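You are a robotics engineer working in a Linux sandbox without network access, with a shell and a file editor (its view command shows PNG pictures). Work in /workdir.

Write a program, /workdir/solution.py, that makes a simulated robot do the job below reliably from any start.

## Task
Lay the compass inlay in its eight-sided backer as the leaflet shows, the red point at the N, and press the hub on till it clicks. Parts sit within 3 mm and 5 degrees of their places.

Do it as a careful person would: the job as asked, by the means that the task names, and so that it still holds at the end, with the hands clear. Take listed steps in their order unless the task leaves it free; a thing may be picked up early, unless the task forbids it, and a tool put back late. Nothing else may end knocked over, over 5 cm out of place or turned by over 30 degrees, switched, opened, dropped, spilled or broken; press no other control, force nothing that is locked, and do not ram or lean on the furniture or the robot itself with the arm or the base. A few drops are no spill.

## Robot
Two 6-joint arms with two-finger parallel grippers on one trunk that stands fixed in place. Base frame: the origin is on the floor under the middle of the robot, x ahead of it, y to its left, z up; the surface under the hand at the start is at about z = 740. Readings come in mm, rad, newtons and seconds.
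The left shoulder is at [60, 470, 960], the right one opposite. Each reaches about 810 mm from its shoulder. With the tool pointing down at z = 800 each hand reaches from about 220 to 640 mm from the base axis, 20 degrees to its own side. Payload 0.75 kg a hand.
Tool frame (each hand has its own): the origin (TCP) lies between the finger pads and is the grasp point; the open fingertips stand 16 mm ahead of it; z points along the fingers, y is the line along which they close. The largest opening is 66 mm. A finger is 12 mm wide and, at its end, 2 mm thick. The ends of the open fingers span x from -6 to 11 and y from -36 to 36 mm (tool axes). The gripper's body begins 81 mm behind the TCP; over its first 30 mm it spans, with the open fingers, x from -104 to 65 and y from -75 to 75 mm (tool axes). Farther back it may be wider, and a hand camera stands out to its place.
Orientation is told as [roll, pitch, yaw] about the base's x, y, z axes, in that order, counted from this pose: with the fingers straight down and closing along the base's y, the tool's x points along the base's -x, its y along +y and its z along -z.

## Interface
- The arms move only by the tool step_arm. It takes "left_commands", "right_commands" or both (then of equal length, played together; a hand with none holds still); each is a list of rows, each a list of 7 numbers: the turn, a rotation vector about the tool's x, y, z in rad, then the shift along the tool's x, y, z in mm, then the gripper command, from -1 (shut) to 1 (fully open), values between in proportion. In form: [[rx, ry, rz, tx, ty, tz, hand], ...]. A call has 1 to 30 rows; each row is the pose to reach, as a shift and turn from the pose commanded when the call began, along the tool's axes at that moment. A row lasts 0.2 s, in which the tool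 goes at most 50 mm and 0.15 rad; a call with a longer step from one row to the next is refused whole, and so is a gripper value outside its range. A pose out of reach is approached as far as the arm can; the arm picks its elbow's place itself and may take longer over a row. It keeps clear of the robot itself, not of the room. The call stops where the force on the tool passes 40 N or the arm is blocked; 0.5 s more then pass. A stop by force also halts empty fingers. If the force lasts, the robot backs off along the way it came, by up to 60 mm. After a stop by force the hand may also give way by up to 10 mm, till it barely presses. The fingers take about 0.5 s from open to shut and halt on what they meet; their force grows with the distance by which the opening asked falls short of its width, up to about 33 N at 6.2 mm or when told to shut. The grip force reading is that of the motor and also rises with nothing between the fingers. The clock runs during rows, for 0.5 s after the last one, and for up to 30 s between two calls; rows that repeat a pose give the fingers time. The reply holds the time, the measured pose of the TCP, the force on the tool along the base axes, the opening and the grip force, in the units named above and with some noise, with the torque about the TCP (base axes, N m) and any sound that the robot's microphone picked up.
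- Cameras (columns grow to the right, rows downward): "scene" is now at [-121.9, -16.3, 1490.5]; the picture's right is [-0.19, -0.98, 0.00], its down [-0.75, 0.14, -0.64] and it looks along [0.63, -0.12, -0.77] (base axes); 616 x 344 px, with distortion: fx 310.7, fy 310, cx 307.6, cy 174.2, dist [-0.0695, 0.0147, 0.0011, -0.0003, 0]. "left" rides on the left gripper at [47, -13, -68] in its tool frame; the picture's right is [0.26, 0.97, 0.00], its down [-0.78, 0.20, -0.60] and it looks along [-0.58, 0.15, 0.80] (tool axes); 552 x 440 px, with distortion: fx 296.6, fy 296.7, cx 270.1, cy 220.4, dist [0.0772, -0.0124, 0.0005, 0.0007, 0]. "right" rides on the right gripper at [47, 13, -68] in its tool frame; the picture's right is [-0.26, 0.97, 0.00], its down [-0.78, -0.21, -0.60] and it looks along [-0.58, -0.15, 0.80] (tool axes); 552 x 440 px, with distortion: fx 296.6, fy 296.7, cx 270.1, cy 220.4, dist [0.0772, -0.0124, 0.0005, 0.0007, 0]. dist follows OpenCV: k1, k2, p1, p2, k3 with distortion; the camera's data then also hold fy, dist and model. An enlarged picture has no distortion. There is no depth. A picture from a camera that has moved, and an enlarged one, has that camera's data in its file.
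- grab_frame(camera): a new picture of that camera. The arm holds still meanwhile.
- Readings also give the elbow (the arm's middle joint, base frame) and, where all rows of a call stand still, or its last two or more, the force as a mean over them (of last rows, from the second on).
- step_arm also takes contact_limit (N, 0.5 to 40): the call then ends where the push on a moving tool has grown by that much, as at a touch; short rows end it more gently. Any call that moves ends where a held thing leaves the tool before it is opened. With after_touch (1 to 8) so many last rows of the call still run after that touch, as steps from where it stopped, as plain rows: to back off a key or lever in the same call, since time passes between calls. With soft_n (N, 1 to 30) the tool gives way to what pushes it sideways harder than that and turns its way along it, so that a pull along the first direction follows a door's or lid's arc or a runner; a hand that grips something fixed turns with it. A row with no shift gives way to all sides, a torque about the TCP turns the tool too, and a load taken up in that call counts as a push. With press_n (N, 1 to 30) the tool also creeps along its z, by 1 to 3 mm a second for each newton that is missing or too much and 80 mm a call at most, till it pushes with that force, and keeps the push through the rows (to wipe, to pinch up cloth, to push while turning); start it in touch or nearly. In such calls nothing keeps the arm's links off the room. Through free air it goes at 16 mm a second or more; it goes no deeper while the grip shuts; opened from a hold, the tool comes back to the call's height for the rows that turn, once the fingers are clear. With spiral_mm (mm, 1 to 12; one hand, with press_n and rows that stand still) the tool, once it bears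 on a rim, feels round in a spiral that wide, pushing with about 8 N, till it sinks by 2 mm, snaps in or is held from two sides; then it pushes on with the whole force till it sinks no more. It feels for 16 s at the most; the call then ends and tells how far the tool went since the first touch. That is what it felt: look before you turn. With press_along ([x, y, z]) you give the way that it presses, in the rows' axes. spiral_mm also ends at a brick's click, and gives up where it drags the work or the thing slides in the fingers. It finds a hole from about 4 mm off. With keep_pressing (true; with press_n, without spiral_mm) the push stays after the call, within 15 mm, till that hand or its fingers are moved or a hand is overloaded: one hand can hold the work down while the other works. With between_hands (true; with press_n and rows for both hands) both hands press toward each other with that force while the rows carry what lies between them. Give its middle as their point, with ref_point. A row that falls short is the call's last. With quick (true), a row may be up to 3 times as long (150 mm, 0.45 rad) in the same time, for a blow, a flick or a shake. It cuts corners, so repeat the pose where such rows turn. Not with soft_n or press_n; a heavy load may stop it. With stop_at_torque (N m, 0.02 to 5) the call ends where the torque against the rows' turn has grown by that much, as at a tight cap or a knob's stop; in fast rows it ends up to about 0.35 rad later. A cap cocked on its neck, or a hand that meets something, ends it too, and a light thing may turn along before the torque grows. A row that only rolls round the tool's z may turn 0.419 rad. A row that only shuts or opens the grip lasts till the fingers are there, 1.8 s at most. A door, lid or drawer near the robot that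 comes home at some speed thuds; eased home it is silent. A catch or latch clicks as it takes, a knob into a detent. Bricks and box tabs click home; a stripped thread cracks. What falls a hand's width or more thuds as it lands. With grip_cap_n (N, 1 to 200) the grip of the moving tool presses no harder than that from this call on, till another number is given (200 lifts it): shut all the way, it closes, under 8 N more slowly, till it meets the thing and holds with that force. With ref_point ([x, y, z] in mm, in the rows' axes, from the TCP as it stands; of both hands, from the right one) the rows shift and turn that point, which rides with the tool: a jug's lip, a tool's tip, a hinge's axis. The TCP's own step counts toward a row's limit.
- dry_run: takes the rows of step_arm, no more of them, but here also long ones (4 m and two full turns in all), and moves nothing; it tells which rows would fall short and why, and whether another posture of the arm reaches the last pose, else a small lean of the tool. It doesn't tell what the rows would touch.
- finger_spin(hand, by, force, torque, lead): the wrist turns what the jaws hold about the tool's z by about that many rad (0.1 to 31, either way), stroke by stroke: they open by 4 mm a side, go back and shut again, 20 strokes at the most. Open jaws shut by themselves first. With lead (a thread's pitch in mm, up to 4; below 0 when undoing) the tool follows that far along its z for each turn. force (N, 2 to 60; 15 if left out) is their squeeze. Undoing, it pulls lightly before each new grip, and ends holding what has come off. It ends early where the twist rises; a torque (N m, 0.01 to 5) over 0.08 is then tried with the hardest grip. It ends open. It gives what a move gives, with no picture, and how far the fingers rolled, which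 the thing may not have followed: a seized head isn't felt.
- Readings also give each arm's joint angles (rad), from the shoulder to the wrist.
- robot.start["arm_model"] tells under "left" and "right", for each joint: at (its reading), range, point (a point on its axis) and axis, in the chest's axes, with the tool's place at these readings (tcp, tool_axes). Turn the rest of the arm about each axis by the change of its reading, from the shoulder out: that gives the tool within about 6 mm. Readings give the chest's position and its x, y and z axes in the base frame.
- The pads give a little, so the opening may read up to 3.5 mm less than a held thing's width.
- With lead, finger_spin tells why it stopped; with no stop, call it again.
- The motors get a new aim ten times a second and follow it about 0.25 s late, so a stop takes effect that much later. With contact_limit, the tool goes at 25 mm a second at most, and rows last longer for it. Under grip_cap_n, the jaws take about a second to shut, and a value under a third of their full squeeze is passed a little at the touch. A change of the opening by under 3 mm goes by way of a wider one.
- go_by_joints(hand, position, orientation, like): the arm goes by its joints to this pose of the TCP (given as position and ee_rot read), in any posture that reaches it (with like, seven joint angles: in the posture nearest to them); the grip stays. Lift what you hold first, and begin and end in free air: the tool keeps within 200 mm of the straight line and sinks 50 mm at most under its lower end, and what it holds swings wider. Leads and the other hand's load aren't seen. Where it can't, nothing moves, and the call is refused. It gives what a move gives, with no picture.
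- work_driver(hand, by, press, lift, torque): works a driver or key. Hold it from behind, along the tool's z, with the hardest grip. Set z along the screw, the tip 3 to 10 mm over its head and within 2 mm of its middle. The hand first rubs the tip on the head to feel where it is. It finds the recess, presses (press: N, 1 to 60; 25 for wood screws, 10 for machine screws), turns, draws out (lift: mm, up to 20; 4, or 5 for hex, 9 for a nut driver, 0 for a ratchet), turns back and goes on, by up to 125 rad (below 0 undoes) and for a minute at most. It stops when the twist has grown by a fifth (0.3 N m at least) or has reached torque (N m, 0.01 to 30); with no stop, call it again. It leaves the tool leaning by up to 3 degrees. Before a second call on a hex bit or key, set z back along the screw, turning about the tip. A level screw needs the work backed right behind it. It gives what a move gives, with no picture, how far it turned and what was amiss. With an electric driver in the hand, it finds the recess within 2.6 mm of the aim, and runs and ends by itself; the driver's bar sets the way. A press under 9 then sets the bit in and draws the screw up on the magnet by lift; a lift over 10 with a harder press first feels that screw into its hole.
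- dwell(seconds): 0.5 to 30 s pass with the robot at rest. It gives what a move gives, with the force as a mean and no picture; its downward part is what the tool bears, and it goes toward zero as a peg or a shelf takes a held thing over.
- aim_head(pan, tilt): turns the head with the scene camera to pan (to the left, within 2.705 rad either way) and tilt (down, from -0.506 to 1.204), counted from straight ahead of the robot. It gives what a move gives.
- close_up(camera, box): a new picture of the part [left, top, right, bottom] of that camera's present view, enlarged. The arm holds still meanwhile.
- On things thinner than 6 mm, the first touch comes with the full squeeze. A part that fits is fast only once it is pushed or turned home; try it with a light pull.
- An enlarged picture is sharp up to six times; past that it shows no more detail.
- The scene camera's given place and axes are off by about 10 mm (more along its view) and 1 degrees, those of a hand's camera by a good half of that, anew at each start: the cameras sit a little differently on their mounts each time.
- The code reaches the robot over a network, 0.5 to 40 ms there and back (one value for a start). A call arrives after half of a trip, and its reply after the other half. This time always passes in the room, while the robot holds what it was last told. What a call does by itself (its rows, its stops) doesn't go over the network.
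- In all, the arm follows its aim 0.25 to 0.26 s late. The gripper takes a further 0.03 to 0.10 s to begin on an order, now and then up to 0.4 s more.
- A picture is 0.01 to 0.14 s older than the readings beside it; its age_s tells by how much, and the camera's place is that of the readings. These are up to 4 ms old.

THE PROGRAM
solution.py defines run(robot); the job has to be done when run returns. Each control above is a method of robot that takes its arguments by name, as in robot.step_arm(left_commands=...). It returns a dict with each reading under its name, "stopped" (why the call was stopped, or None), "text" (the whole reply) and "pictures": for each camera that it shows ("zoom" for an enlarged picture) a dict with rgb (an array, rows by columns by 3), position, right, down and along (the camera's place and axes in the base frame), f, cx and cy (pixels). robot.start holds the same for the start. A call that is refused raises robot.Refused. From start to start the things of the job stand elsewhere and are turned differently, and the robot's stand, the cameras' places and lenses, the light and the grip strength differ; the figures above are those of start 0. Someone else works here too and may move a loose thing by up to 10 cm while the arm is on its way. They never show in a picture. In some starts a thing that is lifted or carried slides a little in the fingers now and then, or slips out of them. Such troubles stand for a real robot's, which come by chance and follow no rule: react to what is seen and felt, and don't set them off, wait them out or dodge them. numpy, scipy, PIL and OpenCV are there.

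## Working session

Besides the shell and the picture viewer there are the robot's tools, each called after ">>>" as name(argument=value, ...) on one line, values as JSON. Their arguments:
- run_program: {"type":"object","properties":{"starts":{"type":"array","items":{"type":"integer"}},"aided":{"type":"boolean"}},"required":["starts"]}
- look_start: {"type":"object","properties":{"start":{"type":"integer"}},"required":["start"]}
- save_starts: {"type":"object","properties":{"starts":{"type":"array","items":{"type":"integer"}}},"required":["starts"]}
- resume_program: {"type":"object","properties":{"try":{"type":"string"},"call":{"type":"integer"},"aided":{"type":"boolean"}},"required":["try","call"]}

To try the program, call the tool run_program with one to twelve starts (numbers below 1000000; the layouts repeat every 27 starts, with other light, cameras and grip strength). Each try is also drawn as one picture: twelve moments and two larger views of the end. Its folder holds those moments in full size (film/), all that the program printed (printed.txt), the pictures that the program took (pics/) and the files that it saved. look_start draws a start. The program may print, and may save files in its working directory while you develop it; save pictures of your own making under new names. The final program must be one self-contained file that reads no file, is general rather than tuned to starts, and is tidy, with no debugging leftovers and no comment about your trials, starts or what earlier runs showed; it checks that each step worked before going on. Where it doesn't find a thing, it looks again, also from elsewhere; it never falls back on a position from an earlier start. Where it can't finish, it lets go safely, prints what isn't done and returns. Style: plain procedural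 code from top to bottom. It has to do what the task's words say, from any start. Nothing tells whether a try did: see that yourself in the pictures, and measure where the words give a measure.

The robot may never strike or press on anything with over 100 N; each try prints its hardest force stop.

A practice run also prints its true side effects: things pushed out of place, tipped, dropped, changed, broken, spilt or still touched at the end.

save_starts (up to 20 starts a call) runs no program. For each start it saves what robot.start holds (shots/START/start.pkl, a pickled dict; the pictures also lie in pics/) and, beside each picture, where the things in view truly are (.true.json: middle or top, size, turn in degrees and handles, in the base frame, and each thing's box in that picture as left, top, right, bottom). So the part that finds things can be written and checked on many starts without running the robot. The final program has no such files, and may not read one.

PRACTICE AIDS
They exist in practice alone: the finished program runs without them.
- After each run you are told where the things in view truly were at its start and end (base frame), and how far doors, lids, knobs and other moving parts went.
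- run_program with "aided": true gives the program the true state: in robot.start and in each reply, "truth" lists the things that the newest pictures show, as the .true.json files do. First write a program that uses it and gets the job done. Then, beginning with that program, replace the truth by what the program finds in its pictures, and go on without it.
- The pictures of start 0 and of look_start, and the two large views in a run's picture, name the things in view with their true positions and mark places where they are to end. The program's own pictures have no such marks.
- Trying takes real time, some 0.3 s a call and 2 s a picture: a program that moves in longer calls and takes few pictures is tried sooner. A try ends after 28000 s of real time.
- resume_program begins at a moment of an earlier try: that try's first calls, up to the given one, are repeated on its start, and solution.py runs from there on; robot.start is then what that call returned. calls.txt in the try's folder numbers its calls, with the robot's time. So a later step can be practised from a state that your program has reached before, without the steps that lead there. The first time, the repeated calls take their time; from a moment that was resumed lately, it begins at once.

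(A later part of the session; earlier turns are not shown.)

View /workdir/runs/032_start9/film.png

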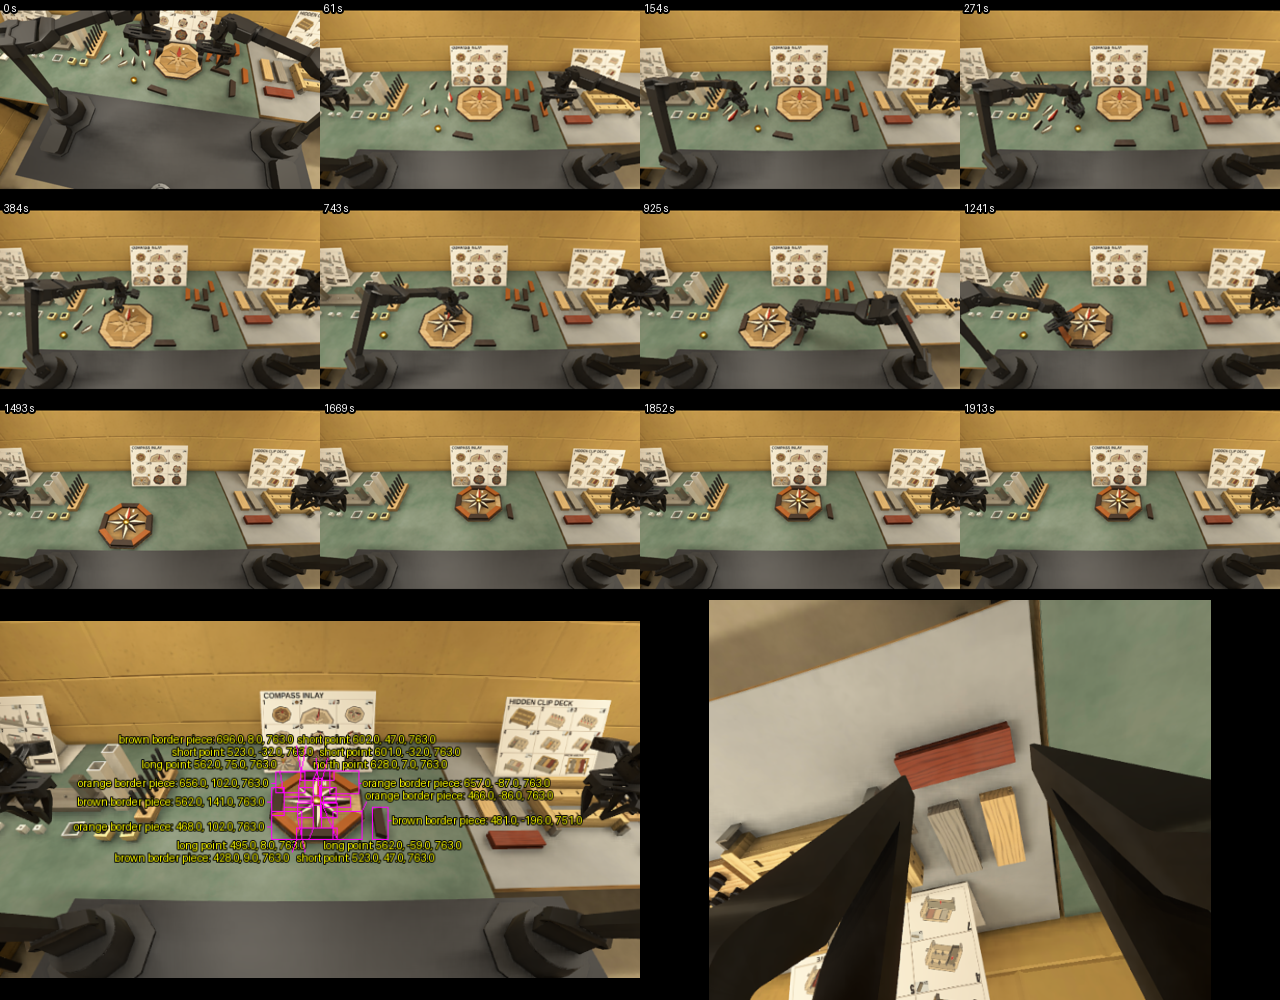

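```bash
cd /workdir; wc -l src/*; cat src/h_job.py
```

```text
  239 src/a_geometry.py
  200 src/b_vision.py
  208 src/c_arm.py
  220 src/d_survey.py
  132 src/e_hand.py
  157 src/f_world.py
  217 src/g_handling.py
  273 src/h_job.py
 1646 total
# ---------------------------------------------------------------- moving the backer
def choose_station(world):
    """Where the left hand reaches all of the backer from straight above: on the bare table, and best straight off a side."""
    backer, room = world["things"][0]["pose"], room_map(~world["bare"])
    rim, choices = raised(polygon(RIM), 0), []
    for x, y in itertools.product(np.arange(STAND + RIM + 48, 500, 4), np.arange(100, 300, 4)):
        way = np.array([x, y]) - backer[:2, 3]
        if 400 < np.hypot(x - SHOULDER[0], y - SHOULDER[1]) < 436 and room[cells(carry(level(x, y, 0, yaw_of(backer)), rim))].min() > 10:
            aslant = abs(wrap(8 * (np.arctan2(way[1], way[0]) - yaw_of(backer))) / 8)
            choices.append((norm(way) * (1 + 1.2 * aslant), x, y))
    if not choices:
        raise RuntimeError("there is no room for the backer within reach")
    return np.array(min(choices)[1:])


def lower_to_rim(world, grasp, opening):
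    """Bring the left hand down to this pose in the backer's frame, and give that pose."""
    arm, backer = world["arms"]["left"], world["things"][0]
    take_turn(world, arm)
    arm["opening"] = opening
    travel(arm, lifted(arm, backer["pose"] @ grasp, CLEAR + 10))
    if not sees(look(world, arm), backer):
        raise RuntimeError("the backer isn't where it was")
    target = backer["pose"] @ grasp
    glide(arm, shifted(0, 0, 25) @ target, target, pace=6)
    if norm(miss_of(arm, target)) > 4:
        raise RuntimeError("the fingers don't get down at the backer's rim")
    world["stale"] = True
    return target


def side_towards(backer, way, eighths):
    """Of these sides, the one that faces this way best, as a turn of the backer's frame."""
    return max((level(0, 0, 0, k * np.pi / 4) for k in eighths), key=lambda turn: (backer["pose"] @ turn)[:3, 0] @ way)


def draw_backer(world, goal):
    """Take the backer by its rim, at the empty side that faces the goal best, and draw it over the table."""
    arm, backer = world["arms"]["left"], world["things"][0]
    way = np.r_[goal - backer["pose"][:2, 3], 0]
    side = side_towards(backer, way, [PLACES[place][1] for place in empty_places(world) if PLACES[place][0] in BORDERS])
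    for lean in (0, 0.08, 0.16, 0.24, 0.32, 0.4):
        grasps = [side @ pose((0, lean, 0), ((CHANNEL[1] + RIM) / 2, 0, FLOOR + 0.5 - 4 * lean)) @ level(0, 0, 0, turn) @ DOWN @ shifted(*-FINGERTIP)
                  for turn in (np.pi / 2, -np.pi / 2)]
        grasp = min(grasps, key=lambda tool: abs(joints_to(arm, backer["pose"] @ tool)[5]))
        if reaches(arm, backer["pose"] @ grasp, shifted(0, 0, CLEAR) @ backer["pose"] @ grasp):
            break
    target = lower_to_rim(world, grasp, 26)
    set_fingers(arm, 0)
    glide(arm, *[shifted(*(way * share + 16 * unit(way) - (0, 0, 6))) @ target for share in (0.1, 1)], pace=7)
    moved = -miss_of(arm, target) * (1, 1, 0)
    note("drawn", arm["width"], miss_of(arm, target), way)
    move_things(assembly_of(world), shifted(*moved))
    glide(arm, shifted(*moved + (0, 0, 1)) @ target, pace=4)
    note("force")
    set_fingers(arm, 24)
    lift_clear(arm)


def push_backer(world):
    """Push the backer with two fingertips to a little short of where it stood, at the side that faces away from there."""
    arm, backer = world["arms"]["left"], world["things"][0]
    way = np.r_[world["home"] - (12, 0) - backer["pose"][:2, 3], 0]
    side = side_towards(backer, way, range(8))
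    ahead, across = (backer["pose"] @ side)[:3, :2].T
    slant = ahead + np.clip((way @ across) / (way @ ahead), -0.15, 0.15) * across
    world["pushes"] += 1
    target = lower_to_rim(world, side @ pose((0, -0.07, 0), (-RIM - 14, 0, 5)) @ DOWN @ shifted(*-FINGERTIP), 66)
    path = [joints_to(arm, shifted(*slant * length) @ target) for length in np.r_[0:36:1.5, 36:way @ ahead + 20:3]]
    for first in range(0, len(path), 12):
        if margin_of(path[first:first + 12][-1]) < -0.09 or miss_of(arm, target)[2] < -8:
            break
        follow(arm, path[first:first + 12], press_n=5)   # or the soft arm would dip, and wedge the backer against the table
        note("force")
    moved = -miss_of(arm, target) * (1, 1, 0) - 5 * ahead
    note("pushed", miss_of(arm, target), way)
    move_things(assembly_of(world), shifted(*moved))
    follow(arm, straight_path(arm, [shifted(*moved - 6 * ahead + (0, 0, 3)) @ target], 5))
    lift_clear(arm)


def bring_backer(world):
    """Take the next step to get the backer within reach: clear its way, survey the way, draw it along."""
    backer, goal = world["things"][0]["pose"], choose_station(world)
    rims = np.vstack([carry(level(*at, 0, yaw_of(backer)), raised(polygon(RIM), 0)) for at in (backer[:2, 3], goal)])
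    room = room_map(cover(empty_map(), rims, 1) > 0)
    world["way"] = room < 14
    blocking = [piece for piece in loose_in(world) if room[cells(carry(piece["pose"], edge_points(piece["kind"])))].min() < 12
                and unit(piece["pose"][:2, 3] - backer[:2, 3]) @ unit(goal - backer[:2, 3]) > -0.35]
    if blocking:
        move_aside(world, max(blocking, key=lambda piece: norm(piece["pose"][:2, 3] - goal)))
    elif not all(arm["parked"] for arm in world["arms"].values()):
        survey(world)
    else:
        draw_backer(world, goal)
        world["way"][:] = False


# ---------------------------------------------------------------- laying the pieces
def empty_places(world):
    return [place for place in range(len(PLACES)) if place not in [thing["place"] for thing in world["things"]]]


def seat_piece(world, place):
    """Set the held piece into its place."""
    arm, kind = world["arms"]["left"], PLACES[place][0]
    entry = entry_poses(kind)
    travel(arm, seat_of(world, place) @ shifted(0, 0, 4) @ entry[0] @ inv(arm["grip"]))
    for aside in (0, 0, 1.8, -1.8, 3.5, -3.5):
        view = look(world, arm)
        if not view["holds"] or not sees(view, world["things"][0]):
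            raise RuntimeError(f"the {kind} piece doesn't show over its place")
        path = [seat_of(world, place) @ step @ inv(arm["grip"]) @ shifted(aside, 0, 0) for step in entry]
        glide(arm, *path[:2], pace=5)
        note("over", arm, world, place)
        glide(arm, *path[2:], pace=2)
        note("in", arm, world, place)
        if (inv(seat_of(world, place)) @ tool_of(arm) @ arm["grip"])[2, 3] < (5.5 if kind == "hub" else 1.3):
            return
        glide(arm, path[0])
    raise RuntimeError(f"the {kind} piece doesn't go in")


def note(*args):
    pass


def press_hub(world, place):
    """Press the held hub down, harder step by step, till it clicks."""
    arm = world["arms"]["left"]
    home = seat_of(world, place) @ inv(arm["grip"])
    for depth in (4, 7, 10, 14):
        if not clicked(world):
            glide(arm, shifted(0, 0, -depth) @ home, pace=2)
            note("in", arm, world, place)
    if not clicked(world):
        raise RuntimeError("the hub doesn't click")


def check_seat(world, piece, place):
    """Look from the side whether a piece is down in its place; note it as seated if so, else where it lies."""
    arm, border = world["arms"]["left"], piece["kind"] in BORDERS
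    piece.update(pose=seat_of(world, place), place=place, detail=PLATE - FLOOR)
    world["things"][0]["doubt"], arm["opening"] = 2.0, 66.0
    sides = [piece["pose"] @ level(0, 0, 62, turn + (not border) * np.pi / 2) @ shifted(-26, 0, 0) @ DOWN @ shifted(*-FINGERTIP) for turn in (0, np.pi)]
    travel(arm, max(sides, key=lambda tool: min(margin_of(joints_to(arm, tool)), 0.1) - 0.01 * abs(joints_to(arm, tool) - arm["joints"]).max()))
    view = look(world, arm)
    seat = piece["pose"] = seat_of(world, place)
    group = new_group([piece], seat, (0.05, 0.05, 0, 0 if border else 1, border, 3))
    refine(view, world["things"], [group], (9, 6, 4, 3, 2))
    rise, share = (corners_of(piece) - carry(seat, shape_of(piece)["starts"]))[:, 2], agreement(view, world["things"], [piece])
    note("check", rise.max(), rise.min(), group["moved"][3:5], share)
    if clicked(world) if piece["kind"] == "hub" else share[0] > FITS and rise.max() < 2.4:
        piece["pose"] = seat
        return True
    piece.update(place=None, detail=0)
    return False


def lay(world, place):
    """Seat the held piece, let go and make sure of it."""
    arm = world["arms"]["left"]
    piece = arm["held"]
    seat_piece(world, place)
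    if piece["kind"] == "hub":
        press_hub(world, place)
    let_go(arm, 6.5)
    lift_clear(arm, CLEAR + 10)
    if not check_seat(world, piece, place):
        raise RuntimeError(f"the {piece['kind']} piece doesn't sit in its place")
    world["stale"] |= place >= len(PLACES) - 2


def fill_place(world, place):
    """Lay a piece in this place, or else bring one to where the left hand can take it there."""
    kind, grasps = PLACES[place][0], grasps_for(world, place)
    pieces = sorted((piece for piece in loose_in(world) if piece["kind"] == kind), key=lambda piece: norm(piece["pose"][:3, 3] - SHOULDER))
    if not pieces:
        world["lost"] = 0
        raise RuntimeError(f"no {kind} piece is found")
    for piece in pieces:
        way = seat_grasp(world, heights_round(world, piece), piece["pose"], grasps)
        if way:
            pick_up(world, world["arms"]["left"], piece, *way)
            return lay(world, place)
    return move_aside(world, pieces[world["troubles"] // 2 % len(pieces)], grasps)


# ---------------------------------------------------------------- the job
def calibrate(world, arm):
    """Find how the camera sits on the hand, and look at the kit from a few sides to learn the arm's errors."""
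    robot, side, sign = world["robot"], arm["side"], SIDES[arm["side"]]
    arm["mount"] = true_mount(robot.start["pictures"][side], read_tool(robot.start, side), 66)
    take_turn(world, arm)
    for x, y, height, yaw, lean in ((440, 130, 170, -0.8, 0), (470, 130, 120, 0.6, 0), (520, 150, 100, -2.0, 0.2),
                                    (610, 260, 90, -0.4, 0.45), (450, 260, 90, 2.0, 0)):
        outward = unit(np.array([x, y]) - SHOULDER[:2]) * (1, sign)
        travel(arm, pose(lean * np.array([outward[1], -outward[0], 0]), (x, y * sign, TABLE + height)) @ level(0, 0, 0, yaw * sign) @ DOWN)
        look(world, arm)
    if len(arm["sightings"]) < 3:
        raise RuntimeError(f"the {side} hand's camera doesn't find the kit")


def next_step(world):
    """Do the next thing that there is to do; false once all is done."""
    backer, places = world["things"][0], empty_places(world)
    unready = [arm for arm in world["arms"].values() if len(arm["sightings"]) < 3]
    strays = [piece for piece in loose_in(world) if stance_of(piece) or not lies_flat(piece) or piece["hidden"]]
    if world["stale"]:
        survey(world)
    elif unready:
        calibrate(world, unready[-1])
    elif len(missing_from(world["things"])) > world["lost"]:
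        seek(world)
    elif strays:
        piece = max(strays, key=lambda piece: corners_of(piece)[:, 2].mean())
        move_aside(world, piece, grasps_for(world, places[0]) if piece["kind"] == PLACES[places[0]][0] else ())
    elif not all(grasps_for(world, place) for place in places):
        bring_backer(world)
    elif places:
        fill_place(world, places[0])
    elif norm(backer["pose"][:2, 3] - world["home"]) > 40 and world["pushes"] < 3:
        push_backer(world)
    else:
        return False
    return True


def make_safe(world):
    """After a trouble: rise, put down what a hand still holds, and leave the table to be surveyed anew."""
    world["stale"] = True
    for arm in world["arms"].values():
        if arm["parked"]:
            continue
        send(arm, [arm["aim"]] * 2)
        if arm["held"] and arm["width"] < 4:
            arm["held"]["pose"] = tool_of(arm) @ arm["grip"]
            forget(world, arm["held"])
            arm["held"] = None
        if not arm["held"] and arm["opening"] == 0:
            set_fingers(arm, min(66, arm["width"] + 8))
        lift_clear(arm, CLEAR + 10)
        if arm["held"]:
            go_to(arm, tool_at(arm["side"], arm["joints"]))
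            look(world, arm)
            put_down(world, arm)
        park(arm)


def run(robot):
    world = {"robot": robot, "things": [new_thing("backer", shifted(0, 0, TABLE))], "way": empty_map() > 0, "last seen": {},
             "head": None, "room": None, "stale": True, "troubles": 0, "lost": 0, "pushes": 0}
    world["arms"] = {side: new_arm(world, side) for side in SIDES}
    fewest, steps, safe = len(PLACES), 0, True
    while world["troubles"] < 14:
        try:
            if not safe:
                make_safe(world)
                safe = True
            if world["troubles"] >= 10 or steps > 70:
                break
            if not next_step(world):
                print("The inlay is laid and the hub has clicked on; the backer stands",
                      round(norm(world["things"][0]["pose"][:2, 3] - world["home"])), "mm from where it stood.")
                return
        except (RuntimeError, robot.Refused) as trouble:
            print("Trouble:", str(trouble).split(";")[0])
            note("TROUBLE " + str(trouble))
            world["troubles"], safe = world["troubles"] + 1, False
        steps += 1
        if len(empty_places(world)) < fewest:
            fewest, steps, world["troubles"] = len(empty_places(world)), 0, 0
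    print("Not done:", ", ".join(PLACES[place][0] for place in empty_places(world)) or "putting the backer back")
```

```bash
cd /workdir; cat src/f_world.py
```

```text
# ---------------------------------------------------------------- the map
def head_views(robot):
    """The whole picture of the head camera, and enlarged ones that cover the area."""
    whole = new_view(robot.grab_frame(camera="scene")["pictures"]["scene"])
    size = np.array(whole["blind"].shape[::-1])
    corners = project(whole, [(x, y, TABLE) for x in (AREA[0][0] + 50, AREA[0][1] - 20) for y in AREA[1]])
    low, high, box = np.maximum(corners.min(0), 0), np.minimum(corners.max(0), size), size * whole["lens"][0, 0] / 1100
    starts = [np.linspace(low[k], high[k] - box[k], int(np.ceil((high - low)[k] / (box[k] - 6)))) for k in (0, 1)]
    return [whole] + [new_view(robot.close_up(camera="scene", box=[int(value) for value in (x, y, x + box[0], y + box[1])])["pictures"]["zoom"])
                      for x, y in itertools.product(*starts)]


def still_there(view, things, members):
    """Fit things anew where they were last seen; false if they aren't there."""
    if agreement(view, things, members)[0] < 0.8:
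        fit_again(view, things, members, 6, True)
    refine(view, things, [group_of(members, 2, True)], (3, 2, 2))
    return agreement(view, things, members)[0] > 0.72


def clicked(world):
    """Whether the hub has been heard to click on, and not to come off again."""
    heard = world["arms"]["left"]["heard"]
    return max(heard.rfind("snap"), heard.rfind("click")) > heard.rfind("pop")


def stays_seated(world, view, piece):
    return clicked(world) if piece["kind"] == "hub" else agreement(view, world["things"], [piece])[0] > 0.45


def forget(world, piece):
    world["things"] = [thing for thing in world["things"] if thing is not piece]
    world["last seen"][piece["kind"]] = piece["pose"][:2, 3]


def survey(world):
    """With the hands out of the way, find the backer and the pieces with the head camera."""
    for arm in world["arms"].values():
        if not arm["parked"]:
            park(arm)
    first = world["head"] is None
    if first:
        pan, tilt = (0, 0.8) + RANDOM.uniform(-0.1, 0.1, 2) * (world["troubles"] > 0)
        world["robot"].aim_head(pan=pan, tilt=tilt)
    views = head_views(world["robot"])
    view, rough = (even_colours(mosaic(views, scale)) for scale in (1.0, 2.0))
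    backer, given = world["things"][0], view["camera"]
    if not first:
        view["camera"] = rough["camera"] = world["head"] @ given
    if first or not still_there(view, assembly_of(world), assembly_of(world)):
        find_backer(view, rough, assembly_of(world))
    if first:
        true_up(view, [backer], (8, 6, 4, 3, 2))
        rough["camera"] = view["camera"]
    if agreement(view, assembly_of(world), [backer])[0] < 0.5:
        raise RuntimeError("the backer isn't found")
    for piece in world["things"][1:]:
        if not (still_there(view, world["things"], [piece]) if piece["place"] is None else stays_seated(world, view, piece)):
            forget(world, piece)
    for tumbled in (False, True):
        find_pieces(view, rough, world["things"], tumbled)
    if first:
        true_up(view, world["things"], (3, 2, 2))
        rough["camera"], world["head"] = view["camera"], view["camera"] @ inv(given)
        world["home"] = backer["pose"][:2, 3].copy()
    for thing in world["things"]:
        thing["doubt"] = 1.0 if thing["place"] is not None or lies_flat(thing) else 6.0
    map_table(world, rough)
    world["stale"] = False


def seek(world):
    """Look for missing pieces from elsewhere: with the hand cameras, round where one was last seen and then farther afield."""
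    known = len(world["things"])
    for away in (0, 40, 70, 70, 110, 150, 200, 250, 300, 350):
        if not missing_from(world["things"]):
            break
        spot = world["last seen"].get(missing_from(world["things"])[0], world["home"]) + away * unit(RANDOM.normal(size=2))
        arm = world["arms"]["left" if spot[1] > 0 else "right"]
        tools = [level(*spot, TABLE + 190, k * np.pi / 4) @ DOWN @ shifted(back, 0, 0) for back in (50, 120) for k in RANDOM.permutation(8)]
        tools = [tool for tool in tools if tool[0, 3] > STAND + 70 and reaches(arm, tool, margin=0.05) and hand_room(world, tool) > 10]
        if tools:
            take_turn(world, arm)
            arm["opening"] = 66.0
            travel(arm, tools[0])
            seen = look(world, arm)
            view, rough = (even_colours(mosaic([seen], scale)) for scale in (1.0, 2.0))
            find_pieces(view, rough, world["things"], True)
    for piece in world["things"][known:]:
        piece.update(hidden=True, doubt=4.0)
    world["stale"], world["lost"] = False, len(missing_from(world["things"]))


def room_map(blocked):
    """How far each cell is from the nearest blocked one."""
    return cv2.distanceTransform(np.uint8(~blocked), cv2.DIST_L2, 5)


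def map_table(world, rough):
    """Note where the table is bare, and how far each pixel of the head camera is from things that may be tall."""
    bare = np.uint8(greenish(rough["image"]) | shown(rough, world["things"], 5))
    brightest, dimmest = rough["image"].max(2), rough["image"].min(2)
    grey = (brightest - dimmest < 0.2 * brightest) & (brightest > 85) & (brightest < 215)
    tall = ~(bare | cv2.morphologyEx(np.uint8(grey), cv2.MORPH_OPEN, np.ones((7, 7)))).astype(bool)
    tall[int(project(rough, (STAND + 60, 0, TABLE))[1]):] = False
    tall = cv2.morphologyEx(np.uint8(tall), cv2.MORPH_OPEN, np.ones((2, 2)))
    tall = cv2.morphologyEx(cv2.morphologyEx(tall, cv2.MORPH_CLOSE, np.ones((9, 9))), cv2.MORPH_OPEN, np.ones((9, 9))) > 0
    x, y = np.meshgrid(*(np.arange(*span) for span in AREA), indexing="ij")
    at = project(rough, np.stack([x, y, np.full(x.shape, TABLE)], -1))
    world["bare"] = look_up(cv2.morphologyEx(bare, cv2.MORPH_CLOSE, np.ones((3, 3))), at, cv2.INTER_NEAREST) > 0
    world["room"] = dict(rough, image=2 * np.minimum(room_map(tall), 100) - 2 * room_map(~tall))


def heights_round(world, piece):
    """How high the things on the table are, with a wider margin round the other loose pieces."""
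    held = [arm["held"] for arm in world["arms"].values()]
    known = assembly_of(world) + [piece] * (not any(piece is other for other in held))
    return np.maximum(height_map(known), height_map([other for other in loose_in(world) if other is not piece], 3))


@functools.lru_cache(maxsize=256)
def hand_points(width):
    """Points on the fingers, the camera, the gripper's body and the wrist, in the tool frame."""
    rings = np.vstack(finger_rings(width, 0, 4, 9, 15, 22, 32, 46, 62))
    camera = list(itertools.product((30, 66), (-30, 0, 30), (-62,)))
    body = list(itertools.product((-104, -60, -20, 20, 65), (-75, -37, 0, 37, 75), (-77, -115)))
    wrist = list(itertools.product((-50, 50), (-50, 50), (-160, -200)))
    return np.vstack([rings.reshape(-1, 3), ((rings + np.roll(rings, 1, 1)) / 2).reshape(-1, 3), camera, body, wrist])


def hand_fits(arm, heights, tool, opening):
    """Whether the hand keeps off the things on the table and, as the robot reckons it, off the stand."""
    points = carry(tool, hand_points(opening))
    if (points[:, 2] - TABLE - heights[cells(points)]).min() < 2.5:
        return False
    if points[:, 0].min() < STAND + 40:
        points = carry(tool_at(arm["side"], joints_to(arm, tool)), hand_points(opening))
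    return ((points[:, 0] > STAND) | (points[:, 2] > TABLE + STAND_TOP)).all()


def hand_room(world, tool):
    """How far the hand is from where the head camera can't rule out something tall; below 0 if it is in there."""
    points = carry(tool, hand_points(66))
    if world["room"] is None:
        return 100
    rooms = [look_up(world["room"]["image"], project(world["room"], where)[None])[0] for where in (points, raised(points[:, :2], TABLE))]
    return np.max(rooms + [points[:, 2] - TABLE - 220], axis=0).min()


def take_turn(world, arm):
    """Only one hand at a time is over the table."""
    for other in world["arms"].values():
        if other is not arm and not other["parked"]:
            park(other)
    arm["parked"] = False
```

```bash
cd /workdir; cat src/g_handling.py
```

```text
# ---------------------------------------------------------------- picking up and putting down
def slice_of(kind, stance, along):
    """The points of a piece in this stance that lie beside a finger so far along it."""
    points = carry(stances(kind)[stance], edge_points(kind))
    return points[abs(points[:, 0] - along) < 6]


def new_grasp(kind, stance, along, height, turn, pitch=0.0, roll=0.0):
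    """The tool's pose in a piece's frame, with the fingertips so far along it and so high, the width there and the span to open over."""
    across = slice_of(kind, stance, along)[:, 1]
    tool = level(along, (across.min() + across.max()) / 2, height, turn) @ pose((0, pitch, 0)) @ pose((roll, 0, 0))
    return {"tool": inv(stances(kind)[stance]) @ tool @ DOWN @ shifted(*-FINGERTIP), "width": np.ptp(across), "span": np.ptp(across)}


def seat_grasps(kind):
    """The grasps from straight above that leave the fingers room beside the seated pieces, the best first."""
    if kind == "hub":
        return [new_grasp(kind, 0, 0, HUB_SIDE - 6.5, turn) for turn in np.arange(8) * np.pi / 4]
    alongs, depth = {"short": ((1, 1), 7.5), "brown": ((15, -15), 10)}.get(kind, ((0, 0), 10))
    return [new_grasp(kind, 0, along, HEIGHT - depth, turn) for along, turn in zip(alongs, (0, np.pi))]


@functools.lru_cache(maxsize=None)
def all_grasps(kind, stance):
    """Grasps that are good enough to carry a piece to another spot, as (cost, grasp), the best first."""
    alongs = {"hub": (0,), "short": (0, -11, 11, 22)}.get(kind, (0, -18, 18, -34, 34) if kind in BORDERS else (0, -11, 11, 22, 36))
    turns = [(turn, 0) for turn in range(0, 360, 30)] if (kind, stance) == ("hub", 0) else itertools.product((0, 180), (0, -18, 18, -33, 33, -48, 48))
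    grasps, frame = [], stances(kind)[stance]
    for along, (turn, skew), pitch, roll in itertools.product(alongs, turns, range(-49, 50, 7), range(-36, 37, 6)):
        grasp, top = new_grasp(kind, stance, along, 0, *np.radians([turn + skew, pitch, roll])), min(slice_of(kind, stance, along)[:, 2].max(), HUB_SIDE)
        grasp["span"] = (grasp["width"] + 10 * np.sin(np.radians(abs(skew)))) / np.cos(np.radians(skew))
        opened, shut = (carry(frame @ grasp["tool"], np.reshape(finger_rings(width, 0), (8, 3)))[:, 2] for width in (grasp["span"] + 13, grasp["width"]))
        height = max(3.5 - opened.min(), top - 12 - shut.max())
        if grasp["span"] < 58 and height + max(shut[:4].min(), shut[4:].min()) < top - 5:
            cost = abs(along) / 3 + abs(skew) / 1.5 + abs(pitch) / 3 + (pitch / 14) ** 2 + abs(roll) * 0.8 + (roll / 6) ** 2
            grasps.append((cost, dict(grasp, tool=inv(frame) @ shifted(0, 0, height) @ frame @ grasp["tool"])))
            if (pitch, roll) == (0, 0):     # the same by the upper edge alone, for where something lies close
                grasps.append((cost + 8, dict(grasp, tool=inv(frame) @ shifted(0, 0, top - 5) @ frame @ grasp["tool"])))
    return sorted(grasps, key=lambda pair: pair[0])


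def whim(world):
    """A chance share of a cost, so that what went wrong isn't tried the same way again."""
    return RANDOM.uniform(0, 6 * max(0, world["troubles"] - 1))


def room_to_grasp(arm, heights, where, grasp):
    """The opening with which the arm can take this grasp on a piece that lies there, or None."""
    tool = where @ grasp["tool"]
    if margin_of(joints_for(arm["side"], tool)) > -0.5:
        opening = next((opening for opening in np.minimum(np.round(grasp["span"]) + (22, 17, 13, 9, 7), 66) if hand_fits(arm, heights, tool, opening)), None)
        if opening and reaches(arm, tool, shifted(0, 0, CLEAR + 5) @ tool):
            return opening
    return None


def any_grasp(world, arm, piece):
    """The arm's best way to pick a piece up, as (cost, grasp, opening), or None."""
    heights, best = heights_round(world, piece), None
    for cost, grasp in all_grasps(piece["kind"], stance_of(piece)):
        if best and cost >= best[0]:
            break
        opening = room_to_grasp(arm, heights, piece["pose"], grasp)
        if opening:
            crowding = max(0, 15 - hand_room(world, piece["pose"] @ grasp["tool"]))
            cost += crowding + (grasp["span"] + 22 - opening) / 2 + whim(world)
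            best = (cost, grasp, opening) if crowding < 40 and (not best or cost < best[0]) else best
    return best


def seat_of(world, place):
    """The pose in which a piece sits at this place."""
    _, eighths, distance = PLACES[place]
    return world["things"][0]["pose"] @ level(0, 0, FLOOR, eighths * np.pi / 4) @ shifted(distance, 0, 0)


def entry_poses(kind):
    """A piece's way into its pocket, in the frame of its seat: tilted, one end first, along the pocket and down."""
    if kind == "hub":
        return [shifted(0, 0, height) for height in (34, 14, 2)]
    pivot, tilt, start = {"brown": (BORDER[1][0], 0.16, -3), "orange": (BORDER[0][0], -0.11, 7),
                          "short": (SHORT[2][0], 0.13, -6)}.get(kind, (LONG[2][0], 0.10, -7))
    push = 4 * np.sign(pivot)
    return [shifted(pivot + slide, 0, height) @ pose((0, angle, 0)) @ shifted(-pivot, 0, 0)
            for slide, height, angle in ((start, 28, tilt), (start, 9, tilt), (start, 0.5, tilt), (push, 0, tilt), (push, -1.5, 0), (0, -4, 0))]


def grasps_for(world, place):
    """The seat grasps with which the left hand reaches this place."""
    kind, seat = PLACES[place][0], seat_of(world, place)
    return [grasp for grasp in seat_grasps(kind)
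            if reaches(world["arms"]["left"], *[seat @ step @ grasp["tool"] for step in entry_poses(kind)], margin=0.02)]


def seat_grasp(world, heights, where, grasps):
    """The first of these grasps that the left hand can take on a piece that lies there, with its opening, or None."""
    for grasp in grasps:
        opening = room_to_grasp(world["arms"]["left"], heights, where, grasp)
        if opening and hand_room(world, where @ grasp["tool"]) > 8:
            return grasp, opening
    return None


def find_spot(world, arm, grasps):
    """A free spot for the held piece, off the backer's way, where the left hand can take one of the grasps, if any are given."""
    piece = arm["held"]
    heights, stance, base = heights_round(world, piece), stances(piece["kind"])[stance_of(piece)], base_of(piece)
    outline = carry(stance, edge_points(piece["kind"]))[::5]
    if stance_of(piece):    # with room to tip it over
        outline = np.vstack([outline + (0, y, 0) for y in (-12, 10, 32, 54)])
    room, spots = room_map((heights > 0) | ~world["bare"] | world["way"]), []
    for x, y in itertools.product(np.arange(264, 700, 14), np.arange(-560, 600, 14)):
        outs = [np.hypot(x - SHOULDER[0], y - SHOULDER[1] * SIDES[side]) for side in {arm["side"], "left" if grasps else arm["side"]}]
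        if 270 < min(outs) and max(outs) < 680 and room[cells([(x, y)])][0] > 22:
            strain = sum(max(0, out - 530) for out in outs) / 4 + norm(base[:2, 3] - (x, y)) / 25 + whim(world)
            for yaw in np.arange(16) * np.pi / 8:
                spot = level(x, y, TABLE, yaw)
                gap = room[cells(carry(spot, outline))].min()
                if gap > 9:
                    spots.append((strain + max(0, 28 - gap) + abs(wrap(yaw - yaw_of(base))), spot @ stance))
    for _, spot in sorted(spots, key=lambda pair: pair[0]):
        tool = spot @ inv(arm["grip"])
        if (margin_of(joints_for(arm["side"], tool)) > -0.3 and hand_room(world, tool) > 15
                and hand_fits(arm, heights, shifted(0, 0, 4) @ tool, round(arm["width"]) + 16)
                and reaches(arm, tool, shifted(0, 0, CLEAR + 5) @ tool, margin=0.05)
                and (not grasps or seat_grasp(world, heights, spot, grasps))):
            return spot
    return None


def miss_of(arm, target):
    """From the fingertips to where they should be."""
    return carry(target, FINGERTIP) - carry(tool_of(arm), FINGERTIP)


def pick_up(world, arm, piece, grasp, opening):
    take_turn(world, arm)
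    arm["opening"] = opening
    for _ in range(2):
        travel(arm, lifted(arm, piece["pose"] @ grasp["tool"], max(CLEAR, corners_of(piece)[:, 2].max() - TABLE + 18)))
        if not sees(look(world, arm), piece):
            raise RuntimeError(f"the {piece['kind']} piece isn't where it was")
        target = piece["pose"] @ grasp["tool"]
        if norm(miss_of(arm, target)[:2]) < 10:
            break
    glide(arm, shifted(0, 0, 25) @ target, target)
    miss = miss_of(arm, target)
    note("miss", miss)
    if -9 < miss[2] < -2:
        glide(arm, shifted(0, 0, miss[2]) @ target)
        note("miss", miss_of(arm, target))
    if abs(miss_of(arm, target) - (0, 0, 1)).max() > 6:
        raise RuntimeError(f"the fingers don't get down beside the {piece['kind']} piece")
    set_fingers(arm, 0)
    piece["doubt"] = 4.0
    if arm["width"] < 0.5 * grasp["width"]:
        raise RuntimeError(f"the fingers missed the {piece['kind']} piece")
    arm["held"], arm["taken from"], arm["grip"], piece["hidden"] = piece, piece["pose"], inv(tool_of(arm)) @ piece["pose"], False
    arm["grip"][1, 3] = inv(grasp["tool"])[1, 3]
    lift_clear(arm, max(CLEAR, lowest_point(arm, tool_of(arm)) - TABLE + 20))


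def let_go(arm, extra):
    """Open the fingers by so much."""
    arm["held"].update(pose=tool_of(arm) @ arm["grip"], doubt=3.0)
    set_fingers(arm, min(66, arm["width"] + extra))
    arm["held"] = None


def tip_over(arm, piece):
    """Turn the piece that lies between the open fingers by a quarter, pushing its upper edge round its far lower one."""
    base, section = base_of(piece), slice_of(piece["kind"], stance_of(piece), 0)
    lever = np.array([section[:, 1].min() - 3 - section[:, 1].max(), section[:, 2].max() - 7])
    set_fingers(arm, 48)
    tool, path = tool_of(arm), []
    for angle in np.linspace(0, -1.25, 6):
        tip = carry(pose((angle, 0, 0), (0, section[:, 1].max() + 24, 0)), (0, *lever))
        path.append(shifted(*(carry(base, tip) - carry(tool, FINGERTIP))) @ tool)
    glide(arm, *path, pace=3)
    arm["world"]["stale"] = True


def put_down(world, arm, grasps=()):
    """Lay the held piece on a free spot, else back where it came from, and turn it up if it lies on its side."""
    piece = arm["held"]
    spots = (find_spot(world, arm, wanted) for wanted in ([grasps, ()] if grasps and stance_of(piece) == 0 else [()]))
    spot = next((spot for spot in spots if spot is not None), arm["taken from"])
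    note("put", spot[:2, 3], np.degrees(yaw_of(spot)), spot is arm["taken from"])
    target = spot @ inv(arm["grip"])
    travel(arm, lifted(arm, target, 30))
    glide(arm, shifted(0, 0, 8) @ target, shifted(0, 0, -1.5) @ target, pace=6)
    if miss_of(arm, target)[2] < -9 and world["troubles"] < 3:
        raise RuntimeError("something lies on the spot")
    let_go(arm, 14)
    piece["pose"] = spot if spot is arm["taken from"] else flattened(piece)
    if stance_of(piece) and spot is not arm["taken from"]:
        tip_over(arm, piece)
    lift_clear(arm, CLEAR + 10)
    if spot is arm["taken from"]:
        raise RuntimeError(f"there is no free spot for the {piece['kind']} piece")


def move_aside(world, wanted, grasps=()):
    """Carry a piece to a free spot with whichever hand takes it best; if none can, carry off a piece that hems it in."""
    for piece in sorted(loose_in(world), key=lambda piece: norm((piece["pose"] - wanted["pose"])[:3, 3])):
        ways = [(any_grasp(world, arm, piece), arm) for arm in world["arms"].values()
                if norm((piece["pose"] - wanted["pose"])[:3, 3]) < 90
                and np.hypot(*(piece["pose"][:3, 3] - SHOULDER * (1, SIDES[arm["side"]], 1))[:2]) < 820]
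        ways = [(way[0] + 3 * (arm["side"] == "right"), arm, way[1:]) for way, arm in ways if way]
        if ways:
            _, arm, way = min(ways, key=lambda choice: choice[0])
            pick_up(world, arm, piece, *way)
            look(world, arm)
            return put_down(world, arm, grasps if piece is wanted else ())
    raise RuntimeError(f"no hand can take the {wanted['kind']} piece")
```

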